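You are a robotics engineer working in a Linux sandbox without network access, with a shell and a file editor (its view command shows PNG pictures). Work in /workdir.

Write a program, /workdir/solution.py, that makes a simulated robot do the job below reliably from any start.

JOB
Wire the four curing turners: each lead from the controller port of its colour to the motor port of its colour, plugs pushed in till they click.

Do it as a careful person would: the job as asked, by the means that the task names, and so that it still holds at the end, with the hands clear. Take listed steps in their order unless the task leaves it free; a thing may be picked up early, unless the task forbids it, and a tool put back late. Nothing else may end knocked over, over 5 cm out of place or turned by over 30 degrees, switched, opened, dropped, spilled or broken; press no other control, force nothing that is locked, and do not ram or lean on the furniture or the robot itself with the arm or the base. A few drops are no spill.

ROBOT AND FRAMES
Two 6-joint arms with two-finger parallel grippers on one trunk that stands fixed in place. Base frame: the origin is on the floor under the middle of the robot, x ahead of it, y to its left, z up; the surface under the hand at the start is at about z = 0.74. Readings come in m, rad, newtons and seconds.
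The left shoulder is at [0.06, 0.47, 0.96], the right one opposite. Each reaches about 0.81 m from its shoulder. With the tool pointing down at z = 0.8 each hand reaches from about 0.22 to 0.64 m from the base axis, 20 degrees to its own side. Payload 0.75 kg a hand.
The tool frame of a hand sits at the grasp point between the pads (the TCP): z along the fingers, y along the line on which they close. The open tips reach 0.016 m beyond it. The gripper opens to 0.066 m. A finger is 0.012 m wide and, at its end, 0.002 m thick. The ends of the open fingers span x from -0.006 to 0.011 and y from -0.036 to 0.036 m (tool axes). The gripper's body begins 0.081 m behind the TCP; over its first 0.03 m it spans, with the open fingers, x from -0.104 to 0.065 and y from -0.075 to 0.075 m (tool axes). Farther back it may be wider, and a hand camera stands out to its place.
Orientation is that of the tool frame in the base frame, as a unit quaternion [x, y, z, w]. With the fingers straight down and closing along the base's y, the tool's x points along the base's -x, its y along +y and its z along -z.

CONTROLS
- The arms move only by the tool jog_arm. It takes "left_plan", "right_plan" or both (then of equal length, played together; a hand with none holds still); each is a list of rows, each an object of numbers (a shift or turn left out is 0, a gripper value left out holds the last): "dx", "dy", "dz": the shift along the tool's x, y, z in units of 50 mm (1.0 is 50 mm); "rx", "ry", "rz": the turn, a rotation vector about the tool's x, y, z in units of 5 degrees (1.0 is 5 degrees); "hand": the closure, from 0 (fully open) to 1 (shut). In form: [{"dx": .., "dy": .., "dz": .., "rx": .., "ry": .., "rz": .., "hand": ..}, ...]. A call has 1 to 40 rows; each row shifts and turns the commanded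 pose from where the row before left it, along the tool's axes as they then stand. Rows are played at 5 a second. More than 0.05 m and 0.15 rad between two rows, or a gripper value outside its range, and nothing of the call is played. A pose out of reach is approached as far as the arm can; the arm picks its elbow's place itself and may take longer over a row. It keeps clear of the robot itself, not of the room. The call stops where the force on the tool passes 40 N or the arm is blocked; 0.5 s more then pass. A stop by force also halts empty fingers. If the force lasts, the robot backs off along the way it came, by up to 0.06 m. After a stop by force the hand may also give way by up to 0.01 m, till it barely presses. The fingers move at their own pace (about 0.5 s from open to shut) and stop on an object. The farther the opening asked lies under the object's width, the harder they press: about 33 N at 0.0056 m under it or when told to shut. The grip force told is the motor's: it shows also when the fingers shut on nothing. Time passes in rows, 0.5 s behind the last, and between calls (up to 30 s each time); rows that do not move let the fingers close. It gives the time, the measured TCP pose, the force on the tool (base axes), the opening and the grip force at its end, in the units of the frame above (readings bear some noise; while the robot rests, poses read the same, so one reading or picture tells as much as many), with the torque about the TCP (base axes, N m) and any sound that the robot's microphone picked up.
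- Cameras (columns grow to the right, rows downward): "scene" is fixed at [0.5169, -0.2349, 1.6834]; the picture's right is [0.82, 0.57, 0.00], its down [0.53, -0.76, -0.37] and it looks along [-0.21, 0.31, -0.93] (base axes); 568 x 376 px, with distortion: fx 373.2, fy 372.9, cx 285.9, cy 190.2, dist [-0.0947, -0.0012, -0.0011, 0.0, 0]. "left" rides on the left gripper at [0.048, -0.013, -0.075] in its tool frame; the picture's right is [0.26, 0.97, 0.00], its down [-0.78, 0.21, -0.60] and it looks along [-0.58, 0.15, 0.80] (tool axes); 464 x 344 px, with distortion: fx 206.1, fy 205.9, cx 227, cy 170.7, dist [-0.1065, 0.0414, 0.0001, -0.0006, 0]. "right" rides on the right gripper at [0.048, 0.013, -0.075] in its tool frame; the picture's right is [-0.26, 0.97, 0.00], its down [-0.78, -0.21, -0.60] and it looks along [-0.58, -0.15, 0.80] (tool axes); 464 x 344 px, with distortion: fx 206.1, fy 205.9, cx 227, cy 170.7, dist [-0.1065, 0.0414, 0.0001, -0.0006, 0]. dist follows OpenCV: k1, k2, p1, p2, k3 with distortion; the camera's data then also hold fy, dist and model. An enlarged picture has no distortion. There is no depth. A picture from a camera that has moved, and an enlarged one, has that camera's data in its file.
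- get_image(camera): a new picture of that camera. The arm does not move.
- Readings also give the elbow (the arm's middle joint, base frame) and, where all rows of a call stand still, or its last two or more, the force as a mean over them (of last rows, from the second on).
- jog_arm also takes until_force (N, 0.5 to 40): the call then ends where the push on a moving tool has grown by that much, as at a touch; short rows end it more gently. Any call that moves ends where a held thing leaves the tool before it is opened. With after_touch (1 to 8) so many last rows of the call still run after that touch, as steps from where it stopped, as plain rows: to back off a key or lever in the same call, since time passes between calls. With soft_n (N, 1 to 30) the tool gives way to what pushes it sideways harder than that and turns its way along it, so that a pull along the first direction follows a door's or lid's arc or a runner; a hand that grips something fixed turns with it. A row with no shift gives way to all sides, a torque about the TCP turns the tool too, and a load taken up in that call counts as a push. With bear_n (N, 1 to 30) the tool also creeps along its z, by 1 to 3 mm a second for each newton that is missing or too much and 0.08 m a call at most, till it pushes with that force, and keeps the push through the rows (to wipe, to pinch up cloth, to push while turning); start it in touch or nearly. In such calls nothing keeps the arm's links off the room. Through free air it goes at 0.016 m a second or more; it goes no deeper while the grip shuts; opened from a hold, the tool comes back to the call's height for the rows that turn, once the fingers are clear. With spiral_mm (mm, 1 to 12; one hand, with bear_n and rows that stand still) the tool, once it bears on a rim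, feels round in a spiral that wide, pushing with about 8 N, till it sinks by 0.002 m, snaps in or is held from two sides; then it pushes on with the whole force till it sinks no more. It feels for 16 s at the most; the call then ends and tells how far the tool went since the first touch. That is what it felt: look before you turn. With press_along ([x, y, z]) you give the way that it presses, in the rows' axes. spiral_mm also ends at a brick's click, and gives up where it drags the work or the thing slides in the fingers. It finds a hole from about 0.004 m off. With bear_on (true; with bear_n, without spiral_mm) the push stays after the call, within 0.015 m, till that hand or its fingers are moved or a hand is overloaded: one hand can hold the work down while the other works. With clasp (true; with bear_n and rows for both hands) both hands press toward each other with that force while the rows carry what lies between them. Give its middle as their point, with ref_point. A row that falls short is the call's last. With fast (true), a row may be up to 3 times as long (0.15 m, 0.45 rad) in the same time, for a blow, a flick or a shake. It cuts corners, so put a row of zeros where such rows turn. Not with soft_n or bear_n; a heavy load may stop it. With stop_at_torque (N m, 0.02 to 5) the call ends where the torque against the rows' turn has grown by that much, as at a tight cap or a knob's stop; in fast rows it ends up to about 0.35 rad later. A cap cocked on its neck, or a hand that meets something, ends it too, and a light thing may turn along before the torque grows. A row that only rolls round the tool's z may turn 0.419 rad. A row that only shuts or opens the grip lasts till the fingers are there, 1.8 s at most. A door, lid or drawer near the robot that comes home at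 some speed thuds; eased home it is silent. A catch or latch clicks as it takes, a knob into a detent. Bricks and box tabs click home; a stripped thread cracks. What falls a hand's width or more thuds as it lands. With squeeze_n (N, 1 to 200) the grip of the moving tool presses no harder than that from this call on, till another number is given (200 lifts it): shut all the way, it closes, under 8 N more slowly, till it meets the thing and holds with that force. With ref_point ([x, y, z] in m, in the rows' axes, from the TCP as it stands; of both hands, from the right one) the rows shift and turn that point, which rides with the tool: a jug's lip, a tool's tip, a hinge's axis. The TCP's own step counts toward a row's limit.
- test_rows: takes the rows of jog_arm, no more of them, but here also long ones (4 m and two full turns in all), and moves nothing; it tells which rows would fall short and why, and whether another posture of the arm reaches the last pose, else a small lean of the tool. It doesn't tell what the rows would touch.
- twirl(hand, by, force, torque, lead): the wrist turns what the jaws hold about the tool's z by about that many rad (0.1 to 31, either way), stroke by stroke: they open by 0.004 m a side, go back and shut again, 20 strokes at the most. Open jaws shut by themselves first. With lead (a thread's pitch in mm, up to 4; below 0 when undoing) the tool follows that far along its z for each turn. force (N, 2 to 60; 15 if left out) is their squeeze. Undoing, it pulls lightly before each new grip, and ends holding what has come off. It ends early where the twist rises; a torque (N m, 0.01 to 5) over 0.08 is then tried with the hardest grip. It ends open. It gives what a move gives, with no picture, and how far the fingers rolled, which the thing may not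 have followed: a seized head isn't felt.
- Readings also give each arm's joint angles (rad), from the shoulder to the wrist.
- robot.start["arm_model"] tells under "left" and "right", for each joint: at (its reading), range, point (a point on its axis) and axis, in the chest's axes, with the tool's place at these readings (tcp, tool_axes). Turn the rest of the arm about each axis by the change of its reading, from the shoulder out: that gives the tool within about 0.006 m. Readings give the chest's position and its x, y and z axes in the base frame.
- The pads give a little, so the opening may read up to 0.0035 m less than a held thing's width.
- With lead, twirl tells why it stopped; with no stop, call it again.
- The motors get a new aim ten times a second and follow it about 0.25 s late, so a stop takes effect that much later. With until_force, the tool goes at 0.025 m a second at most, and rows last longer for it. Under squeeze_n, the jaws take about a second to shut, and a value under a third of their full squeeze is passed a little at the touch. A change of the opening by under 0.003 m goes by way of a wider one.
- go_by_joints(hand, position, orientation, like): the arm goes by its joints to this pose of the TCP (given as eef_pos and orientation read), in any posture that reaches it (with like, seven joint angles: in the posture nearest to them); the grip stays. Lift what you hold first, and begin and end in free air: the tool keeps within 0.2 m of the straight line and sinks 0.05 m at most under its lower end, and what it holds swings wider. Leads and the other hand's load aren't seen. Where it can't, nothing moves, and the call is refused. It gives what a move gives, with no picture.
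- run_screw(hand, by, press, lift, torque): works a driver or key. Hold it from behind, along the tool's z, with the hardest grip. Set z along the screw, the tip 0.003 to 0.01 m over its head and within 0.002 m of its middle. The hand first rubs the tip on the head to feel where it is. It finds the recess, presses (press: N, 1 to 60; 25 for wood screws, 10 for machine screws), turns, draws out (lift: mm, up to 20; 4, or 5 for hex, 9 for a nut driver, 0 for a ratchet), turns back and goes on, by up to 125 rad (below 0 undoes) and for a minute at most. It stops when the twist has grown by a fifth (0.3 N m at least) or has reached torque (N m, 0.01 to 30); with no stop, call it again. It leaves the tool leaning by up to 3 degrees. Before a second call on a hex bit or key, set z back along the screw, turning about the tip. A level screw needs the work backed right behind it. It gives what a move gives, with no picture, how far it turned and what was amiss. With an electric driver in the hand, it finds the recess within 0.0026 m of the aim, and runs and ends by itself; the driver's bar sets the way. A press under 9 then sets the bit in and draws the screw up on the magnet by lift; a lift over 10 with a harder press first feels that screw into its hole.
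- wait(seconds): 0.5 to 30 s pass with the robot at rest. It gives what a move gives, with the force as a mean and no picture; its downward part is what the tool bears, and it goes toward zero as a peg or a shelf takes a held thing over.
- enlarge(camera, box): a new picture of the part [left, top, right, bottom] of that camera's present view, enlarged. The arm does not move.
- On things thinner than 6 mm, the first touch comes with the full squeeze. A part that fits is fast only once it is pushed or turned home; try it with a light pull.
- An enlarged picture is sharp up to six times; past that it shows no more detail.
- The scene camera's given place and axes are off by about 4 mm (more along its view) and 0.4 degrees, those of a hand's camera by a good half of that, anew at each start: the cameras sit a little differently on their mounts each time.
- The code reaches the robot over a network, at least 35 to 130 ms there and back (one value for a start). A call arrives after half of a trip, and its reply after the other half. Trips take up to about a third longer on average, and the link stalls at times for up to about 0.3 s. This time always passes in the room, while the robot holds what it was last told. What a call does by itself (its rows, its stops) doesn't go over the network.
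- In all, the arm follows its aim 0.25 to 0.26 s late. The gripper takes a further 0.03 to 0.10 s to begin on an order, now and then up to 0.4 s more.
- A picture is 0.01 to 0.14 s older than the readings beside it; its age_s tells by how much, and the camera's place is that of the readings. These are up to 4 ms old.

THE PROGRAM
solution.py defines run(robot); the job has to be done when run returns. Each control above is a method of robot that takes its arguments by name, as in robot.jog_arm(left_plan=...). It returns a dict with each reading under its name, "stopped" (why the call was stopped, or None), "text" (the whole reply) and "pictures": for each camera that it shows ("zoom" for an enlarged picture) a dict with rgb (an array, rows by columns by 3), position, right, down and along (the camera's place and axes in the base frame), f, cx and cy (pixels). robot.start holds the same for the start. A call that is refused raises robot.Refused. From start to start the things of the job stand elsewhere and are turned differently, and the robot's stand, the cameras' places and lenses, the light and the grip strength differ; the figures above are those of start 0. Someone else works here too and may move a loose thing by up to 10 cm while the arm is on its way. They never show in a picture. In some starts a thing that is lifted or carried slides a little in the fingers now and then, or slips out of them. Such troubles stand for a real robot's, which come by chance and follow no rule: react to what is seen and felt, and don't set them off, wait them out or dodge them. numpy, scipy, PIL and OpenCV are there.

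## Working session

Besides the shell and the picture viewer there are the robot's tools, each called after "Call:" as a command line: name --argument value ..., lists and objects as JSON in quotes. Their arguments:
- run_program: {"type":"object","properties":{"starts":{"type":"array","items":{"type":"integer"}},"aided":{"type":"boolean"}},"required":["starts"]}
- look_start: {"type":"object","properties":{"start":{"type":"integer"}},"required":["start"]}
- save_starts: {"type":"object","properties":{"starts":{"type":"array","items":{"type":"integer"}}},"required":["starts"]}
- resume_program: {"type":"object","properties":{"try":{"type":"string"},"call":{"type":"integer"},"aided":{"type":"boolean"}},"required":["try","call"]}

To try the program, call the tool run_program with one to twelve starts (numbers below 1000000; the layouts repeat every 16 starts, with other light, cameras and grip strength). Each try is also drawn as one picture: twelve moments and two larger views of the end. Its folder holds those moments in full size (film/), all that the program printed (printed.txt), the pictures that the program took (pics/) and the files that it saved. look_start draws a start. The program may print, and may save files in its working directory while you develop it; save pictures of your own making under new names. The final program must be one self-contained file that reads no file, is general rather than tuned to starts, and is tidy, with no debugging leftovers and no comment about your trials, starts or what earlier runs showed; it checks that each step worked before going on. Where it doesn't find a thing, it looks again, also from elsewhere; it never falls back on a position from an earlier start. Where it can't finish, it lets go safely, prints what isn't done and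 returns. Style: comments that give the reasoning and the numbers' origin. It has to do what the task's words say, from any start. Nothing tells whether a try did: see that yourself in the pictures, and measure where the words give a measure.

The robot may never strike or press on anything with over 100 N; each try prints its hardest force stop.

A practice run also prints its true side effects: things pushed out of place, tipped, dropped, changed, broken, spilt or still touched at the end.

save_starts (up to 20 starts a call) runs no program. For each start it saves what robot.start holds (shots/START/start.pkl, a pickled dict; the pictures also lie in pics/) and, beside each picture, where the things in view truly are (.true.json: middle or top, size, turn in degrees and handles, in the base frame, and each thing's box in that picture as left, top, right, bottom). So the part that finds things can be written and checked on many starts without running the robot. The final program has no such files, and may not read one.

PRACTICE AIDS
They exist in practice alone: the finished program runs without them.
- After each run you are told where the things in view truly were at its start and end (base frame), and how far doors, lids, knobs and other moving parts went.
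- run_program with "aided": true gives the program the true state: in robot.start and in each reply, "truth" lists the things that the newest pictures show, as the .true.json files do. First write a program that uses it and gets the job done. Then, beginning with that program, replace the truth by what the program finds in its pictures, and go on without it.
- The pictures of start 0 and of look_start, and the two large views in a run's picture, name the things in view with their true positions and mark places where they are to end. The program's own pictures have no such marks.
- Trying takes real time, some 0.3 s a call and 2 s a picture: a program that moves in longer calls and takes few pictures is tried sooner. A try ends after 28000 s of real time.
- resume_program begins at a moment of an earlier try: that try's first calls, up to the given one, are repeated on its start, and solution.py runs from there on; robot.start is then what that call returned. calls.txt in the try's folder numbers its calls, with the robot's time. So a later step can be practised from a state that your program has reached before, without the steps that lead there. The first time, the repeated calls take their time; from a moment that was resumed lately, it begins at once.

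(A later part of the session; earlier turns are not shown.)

```bash
cd /workdir; cat p2_vision.py
```

```text
# ---------------------------------------------------------------- pictures

# Hue and its tolerance (degrees) and the least saturation, once the table is balanced to white.
# Yellow and brass lie only 13 degrees apart, so their bands are narrow.
PAINT = {'red': (1, 14, 0.40), 'yellow': (52, 8, 0.42), 'green': (131, 28, 0.33),
         'blue': (214, 16, 0.36), 'brass': (35, 9, 0.33)}


def white_gain(rgb):
    """Channel gains that make the brightest pale surface, the table, neutral."""
    rgb = rgb.reshape(-1, 3).astype(np.float32)
    value = rgb.max(1)
    pale = (value - rgb.min(1) < 0.3 * value) & (value < 250)
    white = np.median(rgb[pale & (value >= np.percentile(value[pale], 85))], axis=0)
    return white.mean() / white


def camera_pose(picture):
    axes = np.column_stack([picture['right'], picture['down'], picture['along']])
    return frame(picture['position'], Rotation.from_matrix(axes).as_matrix())


class View:
    """A white-balanced pinhole picture with its camera's pose."""

    def __init__(self, picture, gain):
        rgb = np.ascontiguousarray(picture['rgb'])
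        self.f, self.centre = picture['f'], np.array([picture['cx'], picture['cy']])
        self.matrix = np.array([[self.f, 0, self.centre[0]], [0, self.f, self.centre[1]], [0, 0, 1]])
        if 'dist' in picture:
            rgb = cv2.undistort(rgb, self.matrix, np.array(picture['dist'], float))
        self.rgb = rgb.astype(np.float32) * np.float32(gain)
        self.size = np.array(rgb.shape[1::-1])
        self.pose = camera_pose(picture)
        self.hsv = cv2.cvtColor(cv2.GaussianBlur(self.rgb, (0, 0), 0.6), cv2.COLOR_RGB2HSV)
        self.fields = {}

    def paint(self, colour, pale=False):
        """How much each pixel has this colour, from 0 to 1, in light and shadow alike."""
        if (colour, pale) not in self.fields:
            hue, tolerance, least = PAINT[colour]
            least *= 0.58 if pale else 1
            off = np.abs((self.hsv[..., 0] - hue + 180) % 360 - 180)
            # The floor under the brightness keeps the grain of the black fingers from counting.
            saturation = self.hsv[..., 1] * self.hsv[..., 2] / (self.hsv[..., 2] + 6)
            self.fields[colour, pale] = np.float32(np.clip(0.5 + 1.2 * (tolerance - off) / tolerance, 0, 1)
                                                   * np.clip(0.5 + 1.4 * (saturation - least) / least, 0, 1))
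        return self.fields[colour, pale]

    def other_paint(self, colour):
        return np.max([self.paint(other) for other in COLOURS if other != colour], axis=0)

    def label_paint(self, colour, width):
        """The same with a label's lettering, up to this many pixels wide, filled in."""
        if colour == 'yellow':
            # Green blurs into brass by way of yellow; such fringes are thin.
            field = cv2.morphologyEx(self.paint(colour), cv2.MORPH_OPEN, np.ones((3, 3)))
        else:
            # White lettering makes a blurred label paler.
            field = self.paint(colour, pale=True)
        return cv2.morphologyEx(field, cv2.MORPH_CLOSE, cv2.getStructuringElement(cv2.MORPH_ELLIPSE, (width, width)))

    def local(self, points):
        return (np.asarray(points) - self.pose[:3, 3]) @ self.pose[:3, :3]

    def project(self, points):
        local = self.local(points)
        return self.centre + self.f * local[..., :2] / np.maximum(local[..., 2:], 0.01)

    def scale(self, point):
        """Pixels per metre at this point."""
        return self.f / max(self.local(point)[2], 0.01)

    def on_plane(self, pixels, height):
        """Where the rays through these pixels meet a level plane."""
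        flat = (np.asarray(pixels, float) - self.centre) / self.f
        rays = np.concatenate([flat, np.ones_like(flat[..., :1])], -1) @ self.pose[:3, :3].T
        return self.pose[:3, 3] + rays * (height - self.pose[2, 3]) / np.minimum(rays[..., 2:], -1e-3)

    def shows(self, pixels, margin=0):
        return np.all((pixels >= margin) & (pixels <= self.size - 1 - margin), axis=-1)


def sample(image, pixels):
    """The image's values at an array of pixel places, rows by columns by 2."""
    return cv2.remap(image, np.float32(pixels), None, cv2.INTER_LINEAR, borderMode=cv2.BORDER_REPLICATE)


def find_edges(view, field, pixels, normals, reach, gap=2.5):
    """How far along its normal each outline point is from the place where the field falls.

    The field tells which edge is meant. The place is then taken halfway between the plain
    colours on both sides, since a hue or saturation step lies off the true edge in a blurred picture.
    Returns the distances in pixels and a weight for each.
    """
    step = 0.5
    lag = int(round(gap / step))
    span = int(np.ceil(reach / step)) + 2 * lag
    along = np.arange(-span, span + 1) * step
    tangents = normals[:, ::-1] * [1, -1]
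    grid = pixels[:, None] + along[None, :, None] * normals[:, None]
    grids = [grid + shift * tangents[:, None] for shift in (-1, 0, 1)]
    amount = np.mean([sample(field, g) for g in grids], axis=0)
    rgb = np.mean([sample(view.rgb, g) for g in grids], axis=0)
    inner = slice(2 * lag, -2 * lag)
    fall = (np.roll(amount, lag, 1) - np.roll(amount, -lag, 1))[:, inner]
    change = np.linalg.norm(np.roll(rgb, 2, 1) - np.roll(rgb, -2, 1), axis=2)[:, inner]
    score = np.maximum(fall, 0) * np.sqrt(change) * (1 - 0.4 * (along[inner] / (reach + step)) ** 2)
    best = score.argmax(1)
    rows = np.arange(len(pixels))
    window = rgb[rows[:, None], (best + 2 * lag)[:, None] + np.arange(-lag, lag + 1)]
    contrast = window[:, 0] - window[:, -1]
    strength = np.linalg.norm(contrast, axis=1)
    share = np.einsum('nkc,nc->nk', window - window[:, -1:], contrast) / (strength[:, None] ** 2 + 1e-6)
    offset = along[best + 2 * lag] + step * (np.clip(share, 0, 1).sum(1) - 0.5 - lag)
    weight = np.clip((fall[rows, best] - 0.08) / 0.25, 0, 1) * np.clip((strength - 4) / 12, 0, 1)
    return offset, weight * view.shows(pixels + offset[:, None] * normals, gap)


def best_shift(field, pixels, normals, reach, band):
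    """The shift of a whole outline that best has the field inside it and not outside, and its score."""
    pad = int(np.ceil(reach + band)) + 2
    soft = cv2.GaussianBlur(field, (0, 0), max(0.5 * band, 0.5))
    soft = cv2.copyMakeBorder(soft, pad, pad, pad, pad, cv2.BORDER_REPLICATE)
    reach = int(reach)
    total = np.zeros((2 * reach + 1,) * 2, np.float32)
    seen = np.all((pixels >= 0) & (pixels < field.shape[::-1]), axis=1)
    for pixel, normal in zip(pixels[seen], normals[seen]):
        inside, outside = (soft[v:v + 2 * reach + 1, u:u + 2 * reach + 1] for u, v in
                           np.rint([pixel - band * normal, pixel + band * normal]).astype(int) + pad - reach)
        total += np.maximum(inside - outside, -0.2)
    v, u = np.unravel_index(total.argmax(), total.shape)
    return np.array([u - reach, v - reach], float), total[v, u] / max(seen.sum(), 1)


def shifted(view, pose, shift):
    """The pose moved across the line of sight by so many pixels."""
    return frame(view.pose[:3, :2] @ shift / view.scale(pose[:3, 3])) @ pose


def fit_pose(view, measure, pose, prior, spread, reaches):
    """Fit a pose to edges, near a prior with this spread (shift and turn in the thing's axes).

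    measure(pose, reach) gives outline points in the thing's frame, their normals in the picture,
    the pixels where their edges were found, and weights. Returns the pose and the share of the
    outline that lies on an edge.
    """
    spread = np.asarray(spread, float)
    for reach in reaches:
        points, normals, found, weight = measure(pose, reach)
        if np.count_nonzero(weight) < 8:
            return pose, 0.0
        slack = max(0.5, 0.25 * reach)

        def misfit(candidate):
            return np.sum((view.project(carry(candidate, points)) - found) * normals, axis=1)

        for _ in range(4):
            error = misfit(pose)
            slope = np.column_stack([(misfit(pose @ nudge(1e-5 * axis)) - error) / 1e-5 for axis in np.eye(6)])
            # Neighbouring points err alike, so the whole outline counts as 30 points at the most.
            trust = weight / (1 + (error / slack) ** 2) ** 2 / slack ** 2 * min(1, 30 / len(points))
            stiffness = slope.T @ (slope * trust[:, None]) + np.diag(spread ** -2)
            pull = slope.T @ (trust * error) + between(prior, pose) / spread ** 2
            pose = pose @ nudge(-np.linalg.solve(stiffness, pull))
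    return pose, float(np.mean((weight > 0.2) & (np.abs(misfit(pose)) < 1.2)))


def outward(view, pose, points, directions):
    """Unit normals in the picture for outline points of a port's face, given their outward directions."""
    base = view.project(carry(pose, points))
    tangents = view.project(carry(pose, points + 1e-4 * np.cross([1, 0, 0], directions))) - base
    normals = tangents[:, ::-1] * [1, -1] / np.linalg.norm(tangents, axis=1, keepdims=True)
    away = view.project(carry(pose, points + 1e-4 * directions)) - base
    return base, normals * np.sign(np.sum(normals * away, axis=1))[:, None]


# ---------------------------------------------------------------- ports

def label_outline():
    """Points along the label's four edges in the port's frame, with their outward directions."""
    points, directions = [], []
    for axis, count in ((0, 8), (1, 14)):
        for sign in (-1, 1):
            edge = np.zeros((count, 2))
            edge[:, axis], edge[:, 1 - axis] = sign, np.linspace(-0.85, 0.85, count)
            points.append(edge * LABEL_SIZE / 2 + [0, LABEL_RISE])
            directions.append(np.tile(sign * np.eye(2)[axis], (count, 1)))
    return (np.insert(np.vstack(part), 0, 0, axis=1) for part in (points, directions))


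LABEL_POINTS, LABEL_DIRECTIONS = label_outline()
LABEL_CORNERS = np.array([[0, y * LABEL_SIZE[0] / 2, LABEL_RISE + z * LABEL_SIZE[1] / 2]
                          for y, z in ((1, 1), (-1, 1), (-1, -1), (1, -1))])
PORT_MARKS = np.vstack([LABEL_CORNERS, np.zeros(3)])
RIM = np.array([[0, np.cos(a), np.sin(a)] for a in np.linspace(0, 2 * np.pi, 16, endpoint=False)])


def find_hole(view, pose, reach):
    """The shift in pixels from the expected hole to a round patch unlike its surround, and its contrast.

    The hole is shiny and mirrors whatever faces it, so any colour counts that differs from the
    face in the same way all round.
    """
    steps = np.arange(-np.ceil(reach), np.ceil(reach) + 0.1, 0.5 if reach < 6 else 1.0)
    shifts = np.stack(np.meshgrid(steps, steps), -1).reshape(-1, 2)
    log = np.log(cv2.GaussianBlur(view.rgb, (0, 0), 0.7) + 12)
    inside, outside = (sample(log, view.project(carry(pose, RIM * HOLE_RADIUS * size)) + shifts[:, None])
                       for size in (0.68, 1.35))
    step = inside - outside
    usual = step.mean(1)
    agree = np.einsum('nkc,nc->nk', step, usual) / (np.linalg.norm(usual, axis=1, keepdims=True) + 1e-6)
    score = np.sort(agree, axis=1)[:, 2:8].mean(1) / np.sqrt(3)
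    return shifts[score.argmax()], float(score.max())


def hole_edges(view, pose, shift):
    """The rim's points, normals, found pixels and weights for a hole lying this far from its pose."""
    points = RIM * HOLE_RADIUS
    pixels, normals = outward(view, pose, points, RIM)
    pixels = pixels + shift
    radius = HOLE_RADIUS * view.scale(pose[:3, 3])
    middle = view.project(pose[:3, 3]) + shift
    core = sample(view.rgb, (middle + 0.6 * (pixels - middle))[None])[0].mean(0)
    face = np.median(sample(view.rgb, (middle + 1.5 * (pixels - middle))[None])[0], axis=0)
    field = np.clip((view.rgb - face) @ (core - face) / (np.sum((core - face) ** 2) + 1), 0, 1)
    offset, weight = find_edges(view, np.float32(field), pixels, normals, max(1, 0.2 * radius),
                                np.clip(0.4 * radius, 1, 2.5))
    return points, normals, pixels + offset[:, None] * normals, weight


def fit_port(view, colour, guess, spread, search=0.0, with_hole=True):
    """Fit a port's label and hole, looked for within 'search' metres of the guess.

    Returns the pose, the share of the label's outline found and the hole's contrast (0 if unseen).
    """
    scale = view.scale(guess[:3, 3])
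    field = view.label_paint(colour, 2 * int(1.3 * MM * scale) + 3)
    gap = np.clip(1.2 * MM * scale, 1.0, 2.5)
    pose = guess
    if search:
        shift, _ = best_shift(field, *outward(view, pose, LABEL_POINTS, LABEL_DIRECTIONS),
                              search * scale, max(1.0, 1.2 * MM * scale))
        pose = shifted(view, pose, shift)

    def label(pose, reach):
        pixels, normals = outward(view, pose, LABEL_POINTS, LABEL_DIRECTIONS)
        offset, weight = find_edges(view, field, pixels, normals, reach, gap)
        return LABEL_POINTS, normals, pixels + offset[:, None] * normals, weight

    reaches = [max(1.5, size * MM * scale) for size in (2.5, 1.5, 0.8, 0.4)]
    pose, share = fit_pose(view, label, pose, guess, spread, reaches)
    if not with_hole or not view.shows(view.project(pose[:3, 3]), HOLE_RADIUS * scale):
        return pose, share, 0.0
    shift, contrast = find_hole(view, pose, max(3.0, 2.5 * MM * scale))
    if contrast < 0.05:
        return pose, share, 0.0
    hole = hole_edges(view, pose, shift)

    def both(pose, reach):
        return [np.concatenate(pair) for pair in zip(label(pose, reach), hole)]

    pose, _ = fit_pose(view, both, pose, guess, spread, [max(reaches[0], 4 * np.linalg.norm(shift)), 3, 1.5])
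    return pose, share, contrast


def blobs(mask, least):
    contours, _ = cv2.findContours(mask.astype(np.uint8), cv2.RETR_EXTERNAL, cv2.CHAIN_APPROX_NONE)
    return [c[:, 0].astype(float) for c in contours if cv2.contourArea(c) >= least]


def under_label(view, outline):
    """Where the hole would lie if this outline in the picture were a label's."""
    return view.on_plane(outline.mean(0), PORT_Z + LABEL_RISE) - [0, 0, LABEL_RISE]


def label_guess(view, contour):
    """The upright port whose label would have this outline, or None if it is no such rectangle."""
    hull = cv2.convexHull(np.float32(contour))
    quad = cv2.approxPolyN(hull, 4).reshape(-1, 2) if len(hull) > 4 else hull.reshape(-1, 2)
    if len(quad) != 4 or cv2.contourArea(np.float32(contour)) < 0.6 * cv2.contourArea(quad):
        return None
    start = under_label(view, quad)
    expected = view.project(carry(level(start, 0), LABEL_CORNERS))
    orders = [np.roll(q, k, axis=0) for q in (quad, quad[::-1]) for k in range(4)]
    quad = min(orders, key=lambda q: np.sum((q - expected) ** 2))

    def misfit(x):
        corners = view.project(carry(level(x[:3], x[3]), LABEL_CORNERS))
        return np.r_[(corners - quad).ravel(), (x[2] - PORT_Z) / 0.02, x[3] / (15 * DEG)]

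    result = least_squares(misfit, np.r_[start, 0], x_scale=[0.01, 0.01, 0.01, 0.2], max_nfev=20)
    if np.abs(result.fun[:8]).max() > 1.5 + 0.12 * np.linalg.norm(quad[0] - quad[1]):
        return None
    return level(result.x[:3], result.x[3])


def find_ports(view):
    """All ports in plain sight, as (name, pose); a name is (colour, 'motor' or 'controller')."""
    ports = {}
    for colour in COLOURS:
        for contour in blobs(view.label_paint(colour, 7) > 0.45, 200):
            rough = level(under_label(view, contour), 0)
            if not view.shows(contour, 2).all() or distance(rough, view.pose) > 0.6:
                continue
            guess = label_guess(view, contour)
            # A lead mirrored in the brass can run into a label and spoil its outline.
            guess, search = (rough, 0.015) if guess is None else (guess, 0)
            pose, share, contrast = fit_port(view, colour, guess, [0.03] * 3 + [5 * DEG, 5 * DEG, 12 * DEG], search)
            # A label lying on top of a box, or a plug, fits no upright face with a hole at port height.
            if share < 0.7 or contrast < 0.08 or abs(pose[2, 3] - PORT_Z) > 0.05 or pose[2, 2] < np.cos(14 * DEG):
                continue
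            around = sample(view.hsv, view.project(carry(pose, RIM * 3 * HOLE_RADIUS))[None])[0]
            brass = np.mean(around[:, 1] * around[:, 2] > 0.3 * (around[:, 2] + 15))
            if 0.25 < brass < 0.7:
                continue
            name = (colour, 'motor' if brass > 0.5 else 'controller')
            if name not in ports or share > ports[name][1]:
                ports[name] = (pose, share)
    return {name: pose for name, (pose, _) in ports.items()}


# ---------------------------------------------------------------- plugs

def plug_parts():
    """Points on the plug's rounded body and on its boot; each part is convex."""
    angles = np.linspace(0, np.pi / 2, 5)
    corner = np.unique(np.round([[np.cos(a) * np.cos(e), np.sin(a) * np.cos(e), np.sin(e)]
                                 for a in angles for e in angles], 9), axis=0)
    corner = BODY / 2 + BODY_ROUNDING * (corner - 1)
    body = np.vstack([corner * [i, j, k] for i in (-1, 1) for j in (-1, 1) for k in (-1, 1)])
    boot = np.vstack([RIM * radius - [BODY[0] / 2 + back, 0, 0]
                      for radius, back in zip(BOOT_RADII, (0, BOOT_LENGTH))])
    return body, boot


PLUG_PARTS = plug_parts()


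def tipped(pose, pitch=0.0, roll=0.0):
    """A plug's pose with its nose tipped down, then rolled about the barrel."""
    return pose @ nudge([0, 0, 0, 0, pitch, 0]) @ nudge([0, 0, 0, roll, 0, 0])


def plug_outline(view, pose):
    """Points on the outline of a plug's coloured parts, in its frame, and their normals in the picture."""
    hulls = []
    for part in PLUG_PARTS:
        pixels = np.float32(view.project(carry(pose, part)))
        order = cv2.convexHull(pixels, returnPoints=False)[:, 0]
        hulls.append((part[order], pixels[order]))
    all_points, all_normals = [], []
    for (points, pixels), (_, other), count in zip(hulls, hulls[::-1], (72, 28)):
        sides = np.roll(pixels, -1, 0) - pixels
        lengths = np.linalg.norm(sides, axis=1) + 1e-9
        ends = np.cumsum(lengths)
        places = (np.arange(count) + 0.5) * ends[-1] / count
        side = np.searchsorted(ends, places)
        share = (1 - (ends[side] - places) / lengths[side])[:, None]
        keep = np.array([cv2.pointPolygonTest(other, tuple(map(float, pixel)), True) < -0.3 * MM * view.scale(
            pose[:3, 3]) for pixel in pixels[side] + share * sides[side]])
        points = points[side] * (1 - share) + np.roll(points, -1, 0)[side] * share
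        # The boot's far end runs into the cable and shows no edge.
        keep &= points[:, 0] > -BODY[0] / 2 - BOOT_LENGTH + 0.5 * MM
        all_points.append(points[keep])
        all_normals.append((sides[side, ::-1] * [1, -1] / lengths[side, None])[keep])
    return np.vstack(all_points), np.vstack(all_normals)


def match_plug(view, colour, guesses, search):
    """These poses, each shifted by up to 'search' metres to where its outline suits best; the best come first."""
    matches = []
    for guess in guesses:
        scale = view.scale(guess[:3, 3])
        points, normals = plug_outline(view, guess)
        shift, score = best_shift(view.paint(colour), view.project(carry(guess, points)), normals,
                                  search * scale, max(1.0, 1.5 * MM * scale))
        matches.append((score, shifted(view, guess, shift)))
    return [pose for _, pose in sorted(matches, key=lambda match: -match[0])]


def fit_plug(view, colour, pose, prior, spread, hidden=None):
    """Fit a plug's outline but for the points that 'hidden' tells; returns the pose and the share found."""
    scale = view.scale(pose[:3, 3])
    others = view.other_paint(colour)

    def measure(pose, reach):
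        points, normals = plug_outline(view, pose)
        pixels = view.project(carry(pose, points))
        # Another lead may lie over it, but not over most of it.
        keep = sample(others, (pixels - MM * scale * normals)[None])[0] < 0.5
        keep |= keep.mean() < 0.6
        if hidden:
            keep &= ~hidden(carry(pose, points))
        points, normals, pixels = points[keep], normals[keep], pixels[keep]
        offset, weight = find_edges(view, view.paint(colour), pixels, normals, reach,
                                    np.clip(0.8 * MM * scale, 1, 2.5))
        return points, normals, pixels + offset[:, None] * normals, weight

    reaches = [max(1.5, size * MM * scale) for size in (3, 2, 1.2, 0.7, 0.5)]
    return fit_pose(view, measure, pose, prior, spread, reaches)
```

```bash
cd /workdir; cat x_dev.py; cat x_fly.py; cat ps.py; cat cm.py; cat tr.py; ls runs | tail -30
```

```text
# ======== dev only
import pickle as _pk, time as _time, traceback as _tb
_notes = open('notes.txt', 'w')
def note(*a):
    print(*a, file=_notes, flush=True)
def fmt(T): return f'{T[0,3]*1000:.0f},{T[1,3]*1000:.0f},{T[2,3]*1000:.0f} h{heading_of(T)/DEG:.0f}'
class Log:
    def __init__(s, r):
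        s.r = r; s.start = r.start; s.Refused = r.Refused; s.log = [('start', {}, r.start)]; s.npic = 0; s.charts = []; s.truth = r.start.get('truth')
    def __getattr__(s, n):
        def f(**k):
            r = getattr(s.r, n)(**k)
            slim = dict(r)
            if r.get('pictures'):
                s.npic += 1
                slim['pictures'] = {c: {a: b for a, b in p.items() if a != 'rgb'} for c, p in r['pictures'].items()}
            if r.get('truth'): s.truth = r['truth']
            s.log.append((n, k, slim))
            ex = [l[:110] for l in r['text'].split('\n') if l.startswith(('heard', 'stopped', 'the '))]
            if 'until_force' in k: ex = [l for l in ex if l.startswith('heard')]
            if any(l.startswith('heard') and l != 'heard: snap' for l in ex): _print(len(s.log)-1, [l for l in ex if l.startswith('heard')])
            if ex: note(f'    [{len(s.log)-1}]', ex)
            return r
        return f
    def save(s): _pk.dump(s.log, open('log.pkl', 'wb')); _pk.dump(s.charts, open('charts.pkl', 'wb'))
_R = [None]
def at(): return f'[{len(_R[0].log)-1} p{_R[0].npic}]'
def wrapf(name, after):
    old = globals()[name]
    def f(*a, **k):
        r = old(*a, **k); after(r, *a, **k); return r
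    globals()[name] = f
def _tip(arm, held, port):
    rel = between(port, arm.pose @ held @ frame([TIP, 0, 0])); return f'{(rel[:3]*1000).round(1)} {(rel[3:]/DEG).round(0)}'
_last = {}
wrapf('fit_plug', lambda r, *a, **k: (_last.update(fit=r[1]), _last.setdefault('shares', []).append(r[1])))
wrapf('fit_port', lambda r, *a, **k: _last.update(port=r[1:]))
def _sight(r, arm, colour, held, port):
    h, p = (held if r[0] is None else r[0]), (port if r[1] is None else r[1]); _last.update(h=h, p=p)
    d = between(held, h)
    note('   ', at(), f'sight plug {_last["plug"]:.2f} moved {(d[:3]*1000).round(1)} {d[4]/DEG:.0f} port {_last["port"][0]:.2f} {_last["port"][1]:.2f} moved {(between(port, p)[:3]*1000).round(1)} tip', _tip(arm, h, p))
wrapf('sight', _sight)
wrapf('feel_down', lambda r, arm, goal, b: note('   ', at(), f'feel_down above {r*1000:.1f} off', (between(flat(goal @ level([0,0,0], np.pi)), arm.pose)[:2]*1000).round(1)))
def _hold(h): return None if h is None else f'{(between(USUAL_HOLD, h)[:3]*1000).round(1)} pitch {pitch_in_hand(h)/DEG:.0f} fit {fit_to_push(h)}'
wrapf('pick', lambda r, arm, *a: note('   ', at(), 'pick', _hold(r), 'width', arm.width))
def _hp(r, view, arm, colour, held):
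    _last['plug'] = max(_last.pop('shares', [0]))
    if arm.pose[2, 3] < 0.772: note('   ', at(), 'in hand', _hold(r), f'share {_last["plug"]:.2f} width', arm.width)
_hp0 = held_plug
def held_plug(*a):
    _last['shares'] = []; r = _hp0(*a); _hp(r, *a); return r
wrapf('look_closely', lambda r, arm, plug, grasp, *a: note('   ', at(), f'grasp planned {grasp.cost:.1f} cable {grasp.cable} share {plug.share:.2f} at {fmt(plug.pose)} ->', r and f'{r[1].cost:.1f} cable {r[1].cable} open {r[1].opening} roll {r[1].roll/DEG:.0f} at {fmt(r[1].spot)}'))
wrapf('put_down', lambda r, arm, rig, held, spot: note('   ', at(), 'laid down at', fmt(np.linalg.inv(rig.spot(0, 0)) @ spot)))
wrapf('draw_out', lambda r, arm, plug, grasp, chart: _print(len(_R[0].log)-1, 'drew out', plug.colour, grasp.cable, f'share {plug.share:.2f}'))
wrapf('inspect', lambda r, arm, rig, name: note('   ', at(), 'inspect', arm.name, name, r[1] and round(r[1]*1000, 1), f'label {_last["port"][0]:.2f} plug {_last["fit"]:.2f}'))
wrapf('survey_ports', lambda r, arms: _pk.dump((r, {n: (a.zeros, a.mount) for n, a in arms.items()}), open('cal.pkl', 'wb')))
_jog = Arm.jog
def _jog2(self, rows, **o):
    if 'bear_n' in o and 'h' in _last: note('   ', at(), 'before push', _tip(self, _last['h'], _last['p']), 'stretch', round(self.stretch(self.pose), 3), self.force)
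    r = _jog(self, rows, **o)
    if 'bear_n' in o and 'h' in _last: note('   ', at(), 'after push', _tip(self, _last['h'], _last['p']), self.force, self.width)
    return r
Arm.jog = _jog2
_vi = View.__init__
def _vi2(self, picture, gain):
    _vi(self, picture, gain); self.gain = gain
View.__init__ = _vi2
_ci = Chart.__init__
def _ci2(self, views, rig):
    _ci(self, views, rig); row = rig.row
    _R[0].charts.append(dict(call=len(_R[0].log)-1, pic=_R[0].npic, views=[(v.pose, v.f, v.centre, v.gain) for v in views], ports=rig.ports, filled=set(rig.filled),
        truth=[e[2].get('truth') for e in _R[0].log[-len(views):]]))
    note('   ', at(), 'chart', '; '.join(f'{p.colour[0]} {fmt(np.linalg.inv(rig.spot(0, 0)) @ p.pose)} {p.share:.2f}' for p in self.plugs))
    if len(views) > 1:
        im = np.full(CHART_CELLS + (3,), 255, np.float32)
        for c, bgr in dict(red=(0, 0, 255), yellow=(0, 200, 230), green=(0, 170, 0), blue=(255, 80, 0)).items():
            a = self.cables[c][..., None]; im = im * (1 - a) + a * np.array(bgr)
        im = (im * (1 - 0.35 * self.solid[..., None])).astype(np.uint8)
        for p in self.plugs:
            q = np.int32(cells(carry(p.pose, [[-0.015, 0, 0], [0.025, 0, 0]])))
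            cv2.line(im, tuple(map(int, q[0])), tuple(map(int, q[1])), dict(red=(0, 0, 255), yellow=(0, 200, 230), green=(0, 170, 0), blue=(255, 80, 0))[p.colour], 5)
        q = np.int32(cells(carry(row, [[0, 0.29, 0], [0, -0.29, 0], [0.3, -0.29, 0]])))
        cv2.polylines(im, [q], False, (0, 0, 0), 1)
        cv2.line(im, (850, 0), (850, 25), (0, 0, 0), 1)
        c = np.int32(cells(row[:3, 3]))
        cv2.imwrite(f'chart{len(_R[0].log)-1:04d}.png', cv2.copyMakeBorder(im, 200, 200, 200, 200, cv2.BORDER_CONSTANT)[c[1]+200-300:c[1]+200+160, c[0]+200-700:c[0]+200+330][::-1, ::-1])
Chart.__init__ = _ci2
_print = print
def print(*a, **k):
    if 'file' in k: return _print(*a, **k)
    note(at(), *a)
    if a and not str(a[0]).startswith(('left', 'right', '  clicked', '  laid')): _print(len(_R[0].log)-1, *a)
_run = run
def run(robot):
    np.set_printoptions(suppress=True, linewidth=200)
    _R[0] = Log(robot)
    try:
        _run(_R[0])
    except Exception:
        _print(_tb.format_exc()[-900:])
    finally:
        _R[0].save()



# ======== experiment: lift a whole lead
def run(robot):
    np.set_printoptions(suppress=True, linewidth=220)
    arms = {name: Arm(robot, name) for name in SIDE}
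    move_both(arms, {name: parking(arm) for name, arm in arms.items()})
    rig = Rig(survey_ports(arms)); job = Job(arms, rig); job.look(20 * DEG, 0)
    plug, partner = job.chart.loose('blue')
    arm = min(arms.values(), key=lambda a: (g := best_grasp(a, plug, job.chart, [])) and g.cost or (0 if g else 99))
    other = arms['left' if arm.side < 0 else 'right']
    other.move(facing_down(other, [0.2, 0.45 * other.side, 1.15], 20 * DEG), stride=0.04, rest=0)
    plug, grasp = look_closely(arm, plug, best_grasp(arm, plug, job.chart, []), rig, [])
    held = pick(arm, plug, grasp, rig)
    def tell(tag):
        r = robot.get_image(camera='scene'); T = arm.pose @ held
        b = sorted(((np.array(x['centre']), x['tilt']) for x in r['truth'] if x['name'] == 'blue plug'), key=lambda c: -c[0][2])
        print(tag, 'plug', (T[:3, 3] * 1000).round(), 'dir', T[:3, 0].round(2), 'true', *[f'{(c * 1000).round()} t{t}' for c, t in b],
              'G', *[f"{(np.array(x['centre']) * 1000).round().astype(int)}" for x in r['truth'] if x['name'] == 'green plug'] if tag in 'ae' else [])
    spot = rig.spot(0.17, -0.10, -40 * DEG); goal = laying(spot, held)
    def aloft(point, z):
        pose = frame([*point[:2], z], goal[:3, :3]); return arm.within_reach(pose, pose[:3, 3])
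    tell('a')
    arm.move(aloft(partner.pose[:3, 3] - [0.03, 0, 0], 1.17), stride=0.02, rest=0); tell('b')
    land = rig.spot(0.17, 0.10)[:3, 3] if arm.side > 0 else rig.spot(0.17, 0.0)[:3, 3]
    arm.move(aloft(land, 1.17), stride=0.02, rest=0); tell('c'); robot.wait(seconds=0.5); tell('c2')
    arm.move(aloft(land, 1.09), stride=0.02, rest=0); tell('d')
    arm.move(aloft(0.45 * land + 0.55 * goal[:3, 3], 1.02), at_height(goal, CARRY_Z), stride=0.02, rest=0); tell('d2')
    put_down(arm, rig, held, spot); tell('e')
# ps.py runs... : one line per push
import sys,re
for run in sys.argv[1:]:
    L=open(f'/workdir/runs/{run}/notes.txt').read().split('\n')
    who=''
    for i,l in enumerate(L):
        m=re.search(r'(left|right) hand takes the (\w+)',l)
        if m: who=m.group(1)[0]+' '+m.group(2)[0]+(' m' if 'motor' in l else ' c')
        if 'sight' in l: s=re.search(r'plug ([\d.]+).*port ([\d.]+) ([\d.]+)',l).groups()
        if 'before push' in l:
            j=i+1; ex=''
            while 'after push' not in L[j]: ex+=L[j]; j+=1
            went=re.search(r'touch: (\[[^\]]*\])',ex)
            went=[round(1000*v,1) for v in eval(went.group(1))] if went else ''
            b=re.findall(r'\[[^\]]*\]',l); a=re.findall(r'\[[^\]]*\]',L[j])
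            st=re.search(r'stretch ([\d.]+)',l).group(1)
            print(run[:3],run[9:],b[0].split()[0][1:],who,re.sub(' +',' ',f"{b[1]} r{b[2].strip('[] ').split()[0]} s{st} {'SNAP' if 'snap' in ex else '----'} {'40N' if '40 N' in ex else ''} went {went} after {a[1]}"),' '.join(s))
import sys,glob,cv2,numpy as np
run=sys.argv[1]; cols=int(sys.argv[2]) if len(sys.argv)>2 else 4
fs=sorted(glob.glob(f'/workdir/runs/{run}/chart*.png'))
if len(sys.argv)>3: fs=fs[int(sys.argv[3]):int(sys.argv[4])]
o=[]
for f in fs:
    im=cv2.imread(f); im=cv2.resize(im,None,fx=1640/cols/im.shape[1],fy=1640/cols/im.shape[1],interpolation=cv2.INTER_AREA)
    cv2.putText(im,f[-8:-4],(3,im.shape[0]-5),0,0.5,(0,0,0),1); im[:,-1]=0; im[-1]=0; o.append(im)
while len(o)%cols: o.append(np.zeros_like(o[0]))
cv2.imwrite('/workdir/v/c.png',np.vstack([np.hstack(o[i:i+cols]) for i in range(0,len(o),cols)]))
# tr.py run colour from to : true plug poses per call
import pickle,sys,numpy as np
L=pickle.load(open(f'/workdir/runs/{sys.argv[1]}/log.pkl','rb'))
for i in range(int(sys.argv[3]),int(sys.argv[4])+1):
    n,k,r=L[i]
    o=[]
    for x in r.get('truth') or []:
        if x['name']==sys.argv[2]+' plug':
            h=np.radians(x['yaw']+90); t=np.radians(x.get('tilt',90)); d=np.array([np.cos(h)*np.sin(t),np.sin(h)*np.sin(t),-np.cos(t)])
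            o.append(f"{np.round(np.array(x['centre'])*1000).astype(int)} h{x['yaw']+90:.0f} t{x.get('tilt')} {x.get('foot_top_z')} tip{np.round((np.array(x['centre'])+0.025*d)*1000,1)}")
    print(i,n[:4],[a for a in k if a in('bear_n','until_force')],' | '.join(o))
014_start13
014_start2
014_start3
014_start5
014_start7
014_start8
014_start9
015_start1
015_start10
015_start11
015_start12
015_start13
015_start14
015_start15
015_start2
015_start3
015_start4
015_start6
015_start8
016_start2
017_start2
018_start2
019_start2
020_start15
021_start0
021_start1
021_start13
021_start15
021_start4
021_start6
```

View /workdir/runs/021_start4/film.png

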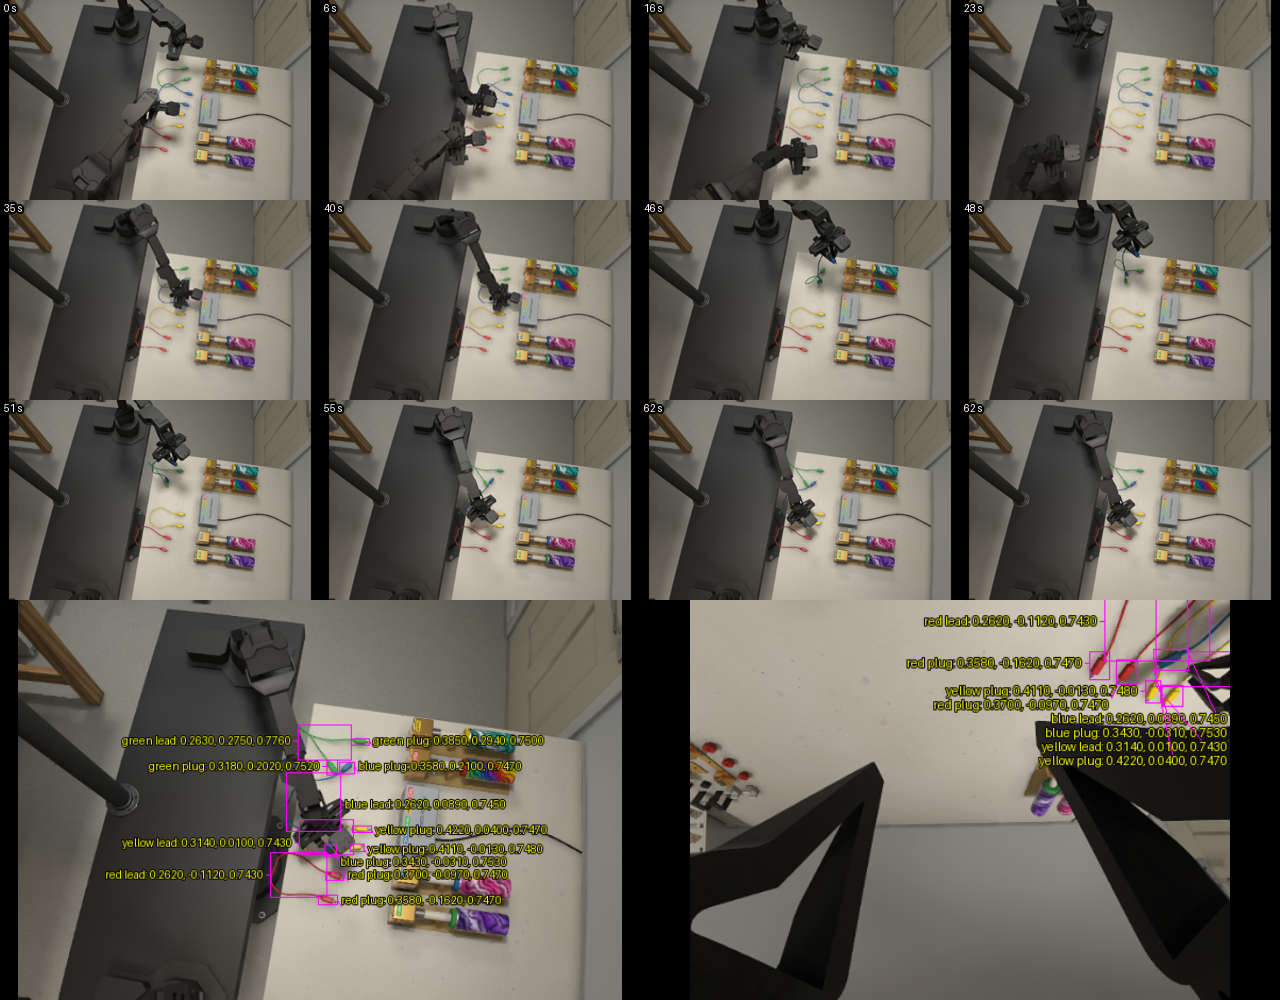

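```bash
cd /workdir; ls runs/015_start4/chart* | wc -l; python3 cm.py 015_start4 4 0 20; grep -v "sight\|feel_down\|in hand\|push\|chart" runs/015_start4/notes.txt | head -90
```

```text
46
[23 p15] right hand takes the red plug aside
    [25 p16] grasp planned 0.0 cable 0.0 share 1.00 at 355,-164,747 h-10 -> 0.0 cable 0.0 open 0.028 roll 0 at 351,-160,749 h-10
    [33 p17] pick [-1.9 -0.1  5.3] pitch 0 fit True width 0.0139
    [41 p17] laid down at 95,-665,0 h-50
[45 p20] right hand takes the yellow plug aside
    [47 p21] grasp planned 0.0 cable 0.0 share 1.00 at 421,-27,747 h1 -> 0.0 cable 0.0 open 0.028 roll 0 at 416,-26,749 h1
    [65 p23] pick [-0.6 -0.8  0.6] pitch 15 fit True width 0.0138
    [71 p23] laid down at -100,-665,0 h-50
[75 p26] left hand takes the blue plug to the motor
    [77 p27] grasp planned 0.0 cable 0.0 share 1.00 at 440,96,747 h-10 -> 0.0 cable 0.0 open 0.028 roll 0 at 436,98,747 h-10
    [85 p28] pick [0.1 0.8 3.3] pitch -1 fit True width 0.0139
    [91 p28] laid down at -160,-155,0 h-50
[95 p31] right hand takes the blue plug to the motor
    [97 p32] grasp planned 0.0 cable 0.0 share 1.00 at 357,-81,747 h-50 -> 0.0 cable 0.0 open 0.028 roll 0 at 355,-72,749 h-51
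    [105 p33] pick [-0.3 -0.3  3.9] pitch 2 fit True width 0.0139
    [117] ['the right tool went since the first touch: [0.0058, 0.0001, -0.0001]', 'heard: snap', 'stopped in row 3 (right hand): it sank and bears again, or is held from two sides; the commanded pose is now t']
[119 p36]   clicked into the motor
[123 p39] left hand takes the blue plug to the controller
    [125 p40] grasp planned 0.0 cable 0.0 share 1.00 at 463,144,747 h47 -> 0.0 cable 0.0 open 0.028 roll 0 at 459,142,747 h48
    [133 p41] pick [-1.8  0.9  2.3] pitch 3 fit True width 0.0137
    [145] ['the left tool went since the first touch: [0.0067, 0.0002, 0.0004]', 'heard: snap', 'stopped in row 3 (left hand): it sank and bears again, or is held from two sides; the commanded pose is now th']
[147 p44]   clicked into the controller
[151 p47] left hand takes the green plug to the motor
    [153 p48] grasp planned 0.0 cable 0.0 share 0.96 at 411,148,746 h75 -> 0.0 cable 0.0 open 0.028 roll 0 at 408,145,748 h76
    [162 p49] pick [-4.1  0.9  1.1] pitch -1 fit True width 0.0139
    [168 p49] laid down at -205,-170,0 h-50
[172 p52] right hand takes the green plug to the motor
    [174 p53] grasp planned 0.0 cable 0.0 share 0.92 at 312,-96,751 h-43 -> 0.9 cable 0.0 open 0.028 roll 0 at 305,-84,754 h-42
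    [182 p54] pick [ 5.8 -0.9  6.6] pitch 0 fit True width 0.0198
    [194] ['the right tool went since the first touch: [0.0075, 0.0004, 0.0016]', 'heard: snap', 'stopped in row 3 (right hand): it sank and bears again, or is held from two sides; the commanded pose is now t']
[196 p57]   clicked into the motor
[200 p60] right hand takes the green plug to the controller
[202 p61]   the green plug is out of reach
    [202 p61] grasp planned 5.9 cable 0.028 share 0.00 at 384,-69,747 h-157 -> None
[206 p64] right hand takes the green plug to the controller
[208 p65]   the green plug is out of reach
    [208 p65] grasp planned 7.8 cable 0.036000000000000004 share 0.00 at 381,-69,747 h-157 -> None
[212 p68] right hand takes the green plug to the controller
[214 p69]   the green plug is out of reach
    [214 p69] grasp planned 8.6 cable 0.06 share 0.00 at 383,-66,747 h-162 -> None
[218 p72] right hand takes the green plug to the controller
[220 p73]   the green plug is out of reach
    [220 p73] grasp planned 8.8 cable 0.012 share 0.00 at 381,-69,747 h-157 -> None
[224 p76] right hand takes the green plug to the controller
[226 p77]   the green plug is out of reach
    [226 p77] grasp planned 9.8 cable 0.036000000000000004 share 0.00 at 381,-69,747 h-157 -> None
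[230 p80] right hand takes the green plug to the controller
[232 p81]   the green plug is out of reach
    [232 p81] grasp planned 10.7 cable 0.068 share 0.00 at 381,-69,747 h-157 -> None
[236 p84] right hand takes the green plug to the controller
[238 p85]   the green plug is out of reach
    [238 p85] grasp planned 11.0 cable 0.012 share 0.00 at 381,-69,747 h-157 -> None
[242 p88] right hand takes the green plug to the controller
[244 p89]   the green plug is out of reach
    [244 p89] grasp planned 11.6 cable 0.036000000000000004 share 0.00 at 381,-69,747 h-157 -> None
[248 p92] right hand takes the green plug to the controller
[250 p93]   the green plug is out of reach
    [250 p93] grasp planned 12.3 cable 0.068 share 0.00 at 384,-69,747 h-157 -> None
[254 p96] right hand takes the green plug to the controller
[256 p97]   the green plug is out of reach
    [256 p97] grasp planned 11.3 cable 0.052000000000000005 share 0.00 at 380,-66,747 h-162 -> None
[260 p100] right hand takes the green plug to the controller
[262 p101]   the green plug is out of reach
    [262 p101] grasp planned 13.8 cable 0.028 share 0.00 at 383,-63,747 h-166 -> None
[266 p104] right hand takes the green plug to the controller
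[268 p105]   the green plug is out of reach
    [268 p105] grasp planned 13.1 cable 0.012 share 0.00 at 380,-66,747 h-162 -> None
[272 p108] right hand takes the green plug to the controller
[274 p109]   the green plug is out of reach
    [274 p109] grasp planned 15.9 cable 0.028 share 0.00 at 383,-66,747 h-162 -> None
[278 p112] right hand takes the green plug to the controller
[280 p113]   the green plug is out of reach
    [280 p113] grasp planned 14.0 cable 0.068 share 0.00 at 381,-69,747 h-157 -> None
[284 p116] right hand takes the green plug to the controller
[286 p117]   the green plug is out of reach
    [286 p117] grasp planned 16.3 cable 0.068 share 0.00 at 383,-63,747 h-166 -> None
[290 p120] right hand takes the green plug to the controller
[292 p121]   the green plug is out of reach
    [292 p121] grasp planned 15.0 cable 0.012 share 0.00 at 381,-69,747 h-157 -> None
[296 p124] right hand takes the green plug to the controller
[298 p125]   the green plug is out of reach
    [298 p125] grasp planned 17.9 cable 0.028 share 0.00 at 383,-66,747 h-162 -> None
[302 p128] right hand takes the green plug to the controller
[304 p129]   the green plug is out of reach
    [304 p129] grasp planned 16.2 cable 0.052000000000000005 share 0.00 at 381,-69,747 h-157 -> None
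[308 p132] right hand takes the green plug to the controller
[310 p133]   the green plug is out of reach
    [310 p133] grasp planned 17.1 cable 0.012 share 0.00 at 381,-69,747 h-157 -> None
[314 p136] right hand takes the green plug to the controller
[316 p137]   the green plug is out of reach
```

View /workdir/v/c.png

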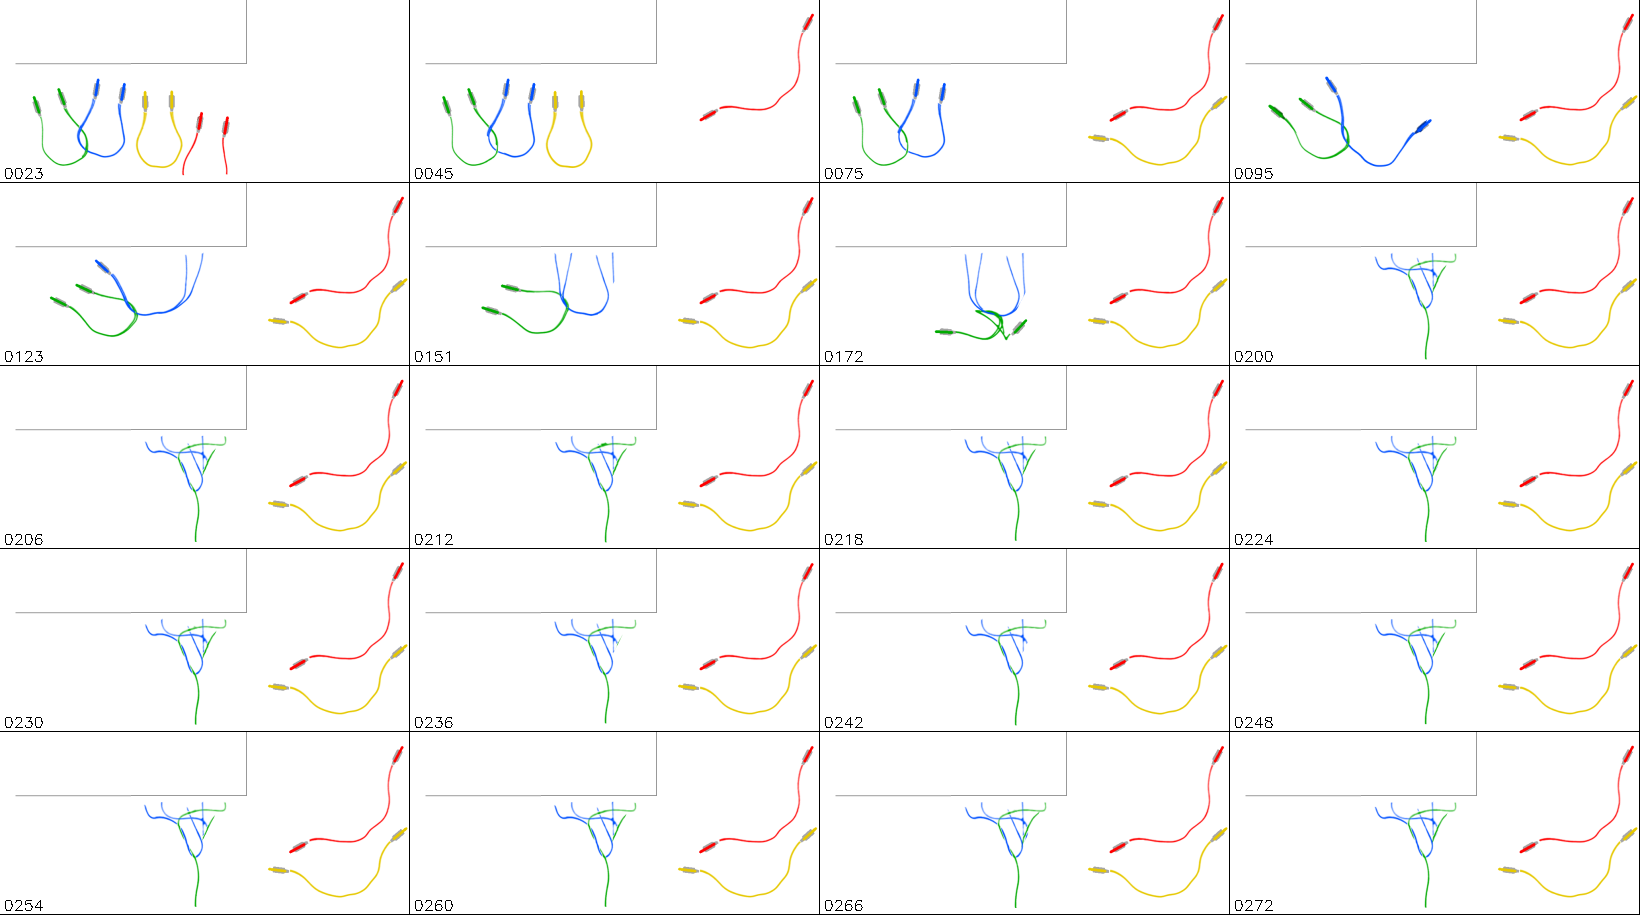

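```bash
cd /workdir; for r in runs/015_* runs/014_start{0,5,7,9}; do echo -n "$(basename $r): "; grep "hand takes" $r/notes.txt | awk '{printf "%s%s%s ", substr($3,1,1), toupper(substr($7,1,1)), ($9=="aside"?"a":substr($11,1,1))}' | cut -c1-130; echo; done; python3 cm.py 015_start15 4 0 20; cp v/c.png v/c1.png; python3 cm.py 014_start0 4 0 20
```

```text
015_start1: rRa rYa lBm rBm rBc lGm rGm rGc rYm lYm lYc rRm lRm lRc lRc rGm lRc lRc lRc lRc lRc lRc lRc lRc 

015_start10: rRa rYa rBm rBm rBc rBc lGm rGm rGc rYm lYm lYc rRm lRm lRc 

015_start11: rRa rYa rBm lBm rBm lBc rBc lBc lGm rGm lGc lGc lGc lGc lGc rGc rGc lGc rYm lYm lYc rRm lRm lRc 

015_start12: rRa rYa lBm lBc lGm rGm lGc rYm lYm lYc rRm lRm lRc 

015_start13: rRa rYa rYa rYa rYa lBm rBm lBc lGm rGm lGc lGc rYm lYm lYc rRm lRm lRc 

015_start14: rRa rYa rBm rBc lGm rGm rGc rYm lYm lYc rRm lRm lRc 

015_start15: rRa rYa rBm lBc rBc rBc rBc rBc rGm rGc rGc rGc rGc rGc rGc rGc rGc rGc rGc rGc rGc rGc rGc rGc rGc rGc rYm lYm lYc rRm lRm lRc rB

015_start2: rRa rYa lBm rBm lBc lGm rGm lGc lGc rYm lYm lYc rRm lRm lRc 

015_start3: rRa rYa rBm rBm rBc lGm rGm rGm rGc rYm lYm lYc rRm lRm lRc 

015_start4: rRa rYa lBm rBm lBc lGm rGm rGc rGc rGc rGc rGc rGc rGc rGc rGc rGc rGc rGc rGc rGc rGc rGc rGc rGc rGc rGc rGc rGc rGc rGc rGc rG

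015_start6: rRa rYa rBm rBc rGm rGm rGc rYm lYm lYm rYc rRm rRc 

015_start8: rRa rYa rBm rYa rYa rBc lGm rGm rGc rYm lYm lYc rRm lRm lRc 

014_start0: rR0 rY0 rB0 rB0 lB0 rG0 rG0 rY0 lY0 lY0 rR0 lR0 lR0 

014_start5: rR0 rY0 rB0 rB0 rG0 rG0 rG0 rY0 lY0 rY0 rR0 lR0 rR0 

014_start7: rR0 rY0 rB0 rB0 lG0 rG0 rG0 rY0 lY0 lY0 rR0 lR0 lR0 

014_start9: rR0 rY0 rB0 rB0 lG0 rG0 rG0 rY0 lY0 lY0 rR0 lR0 lR0 
```

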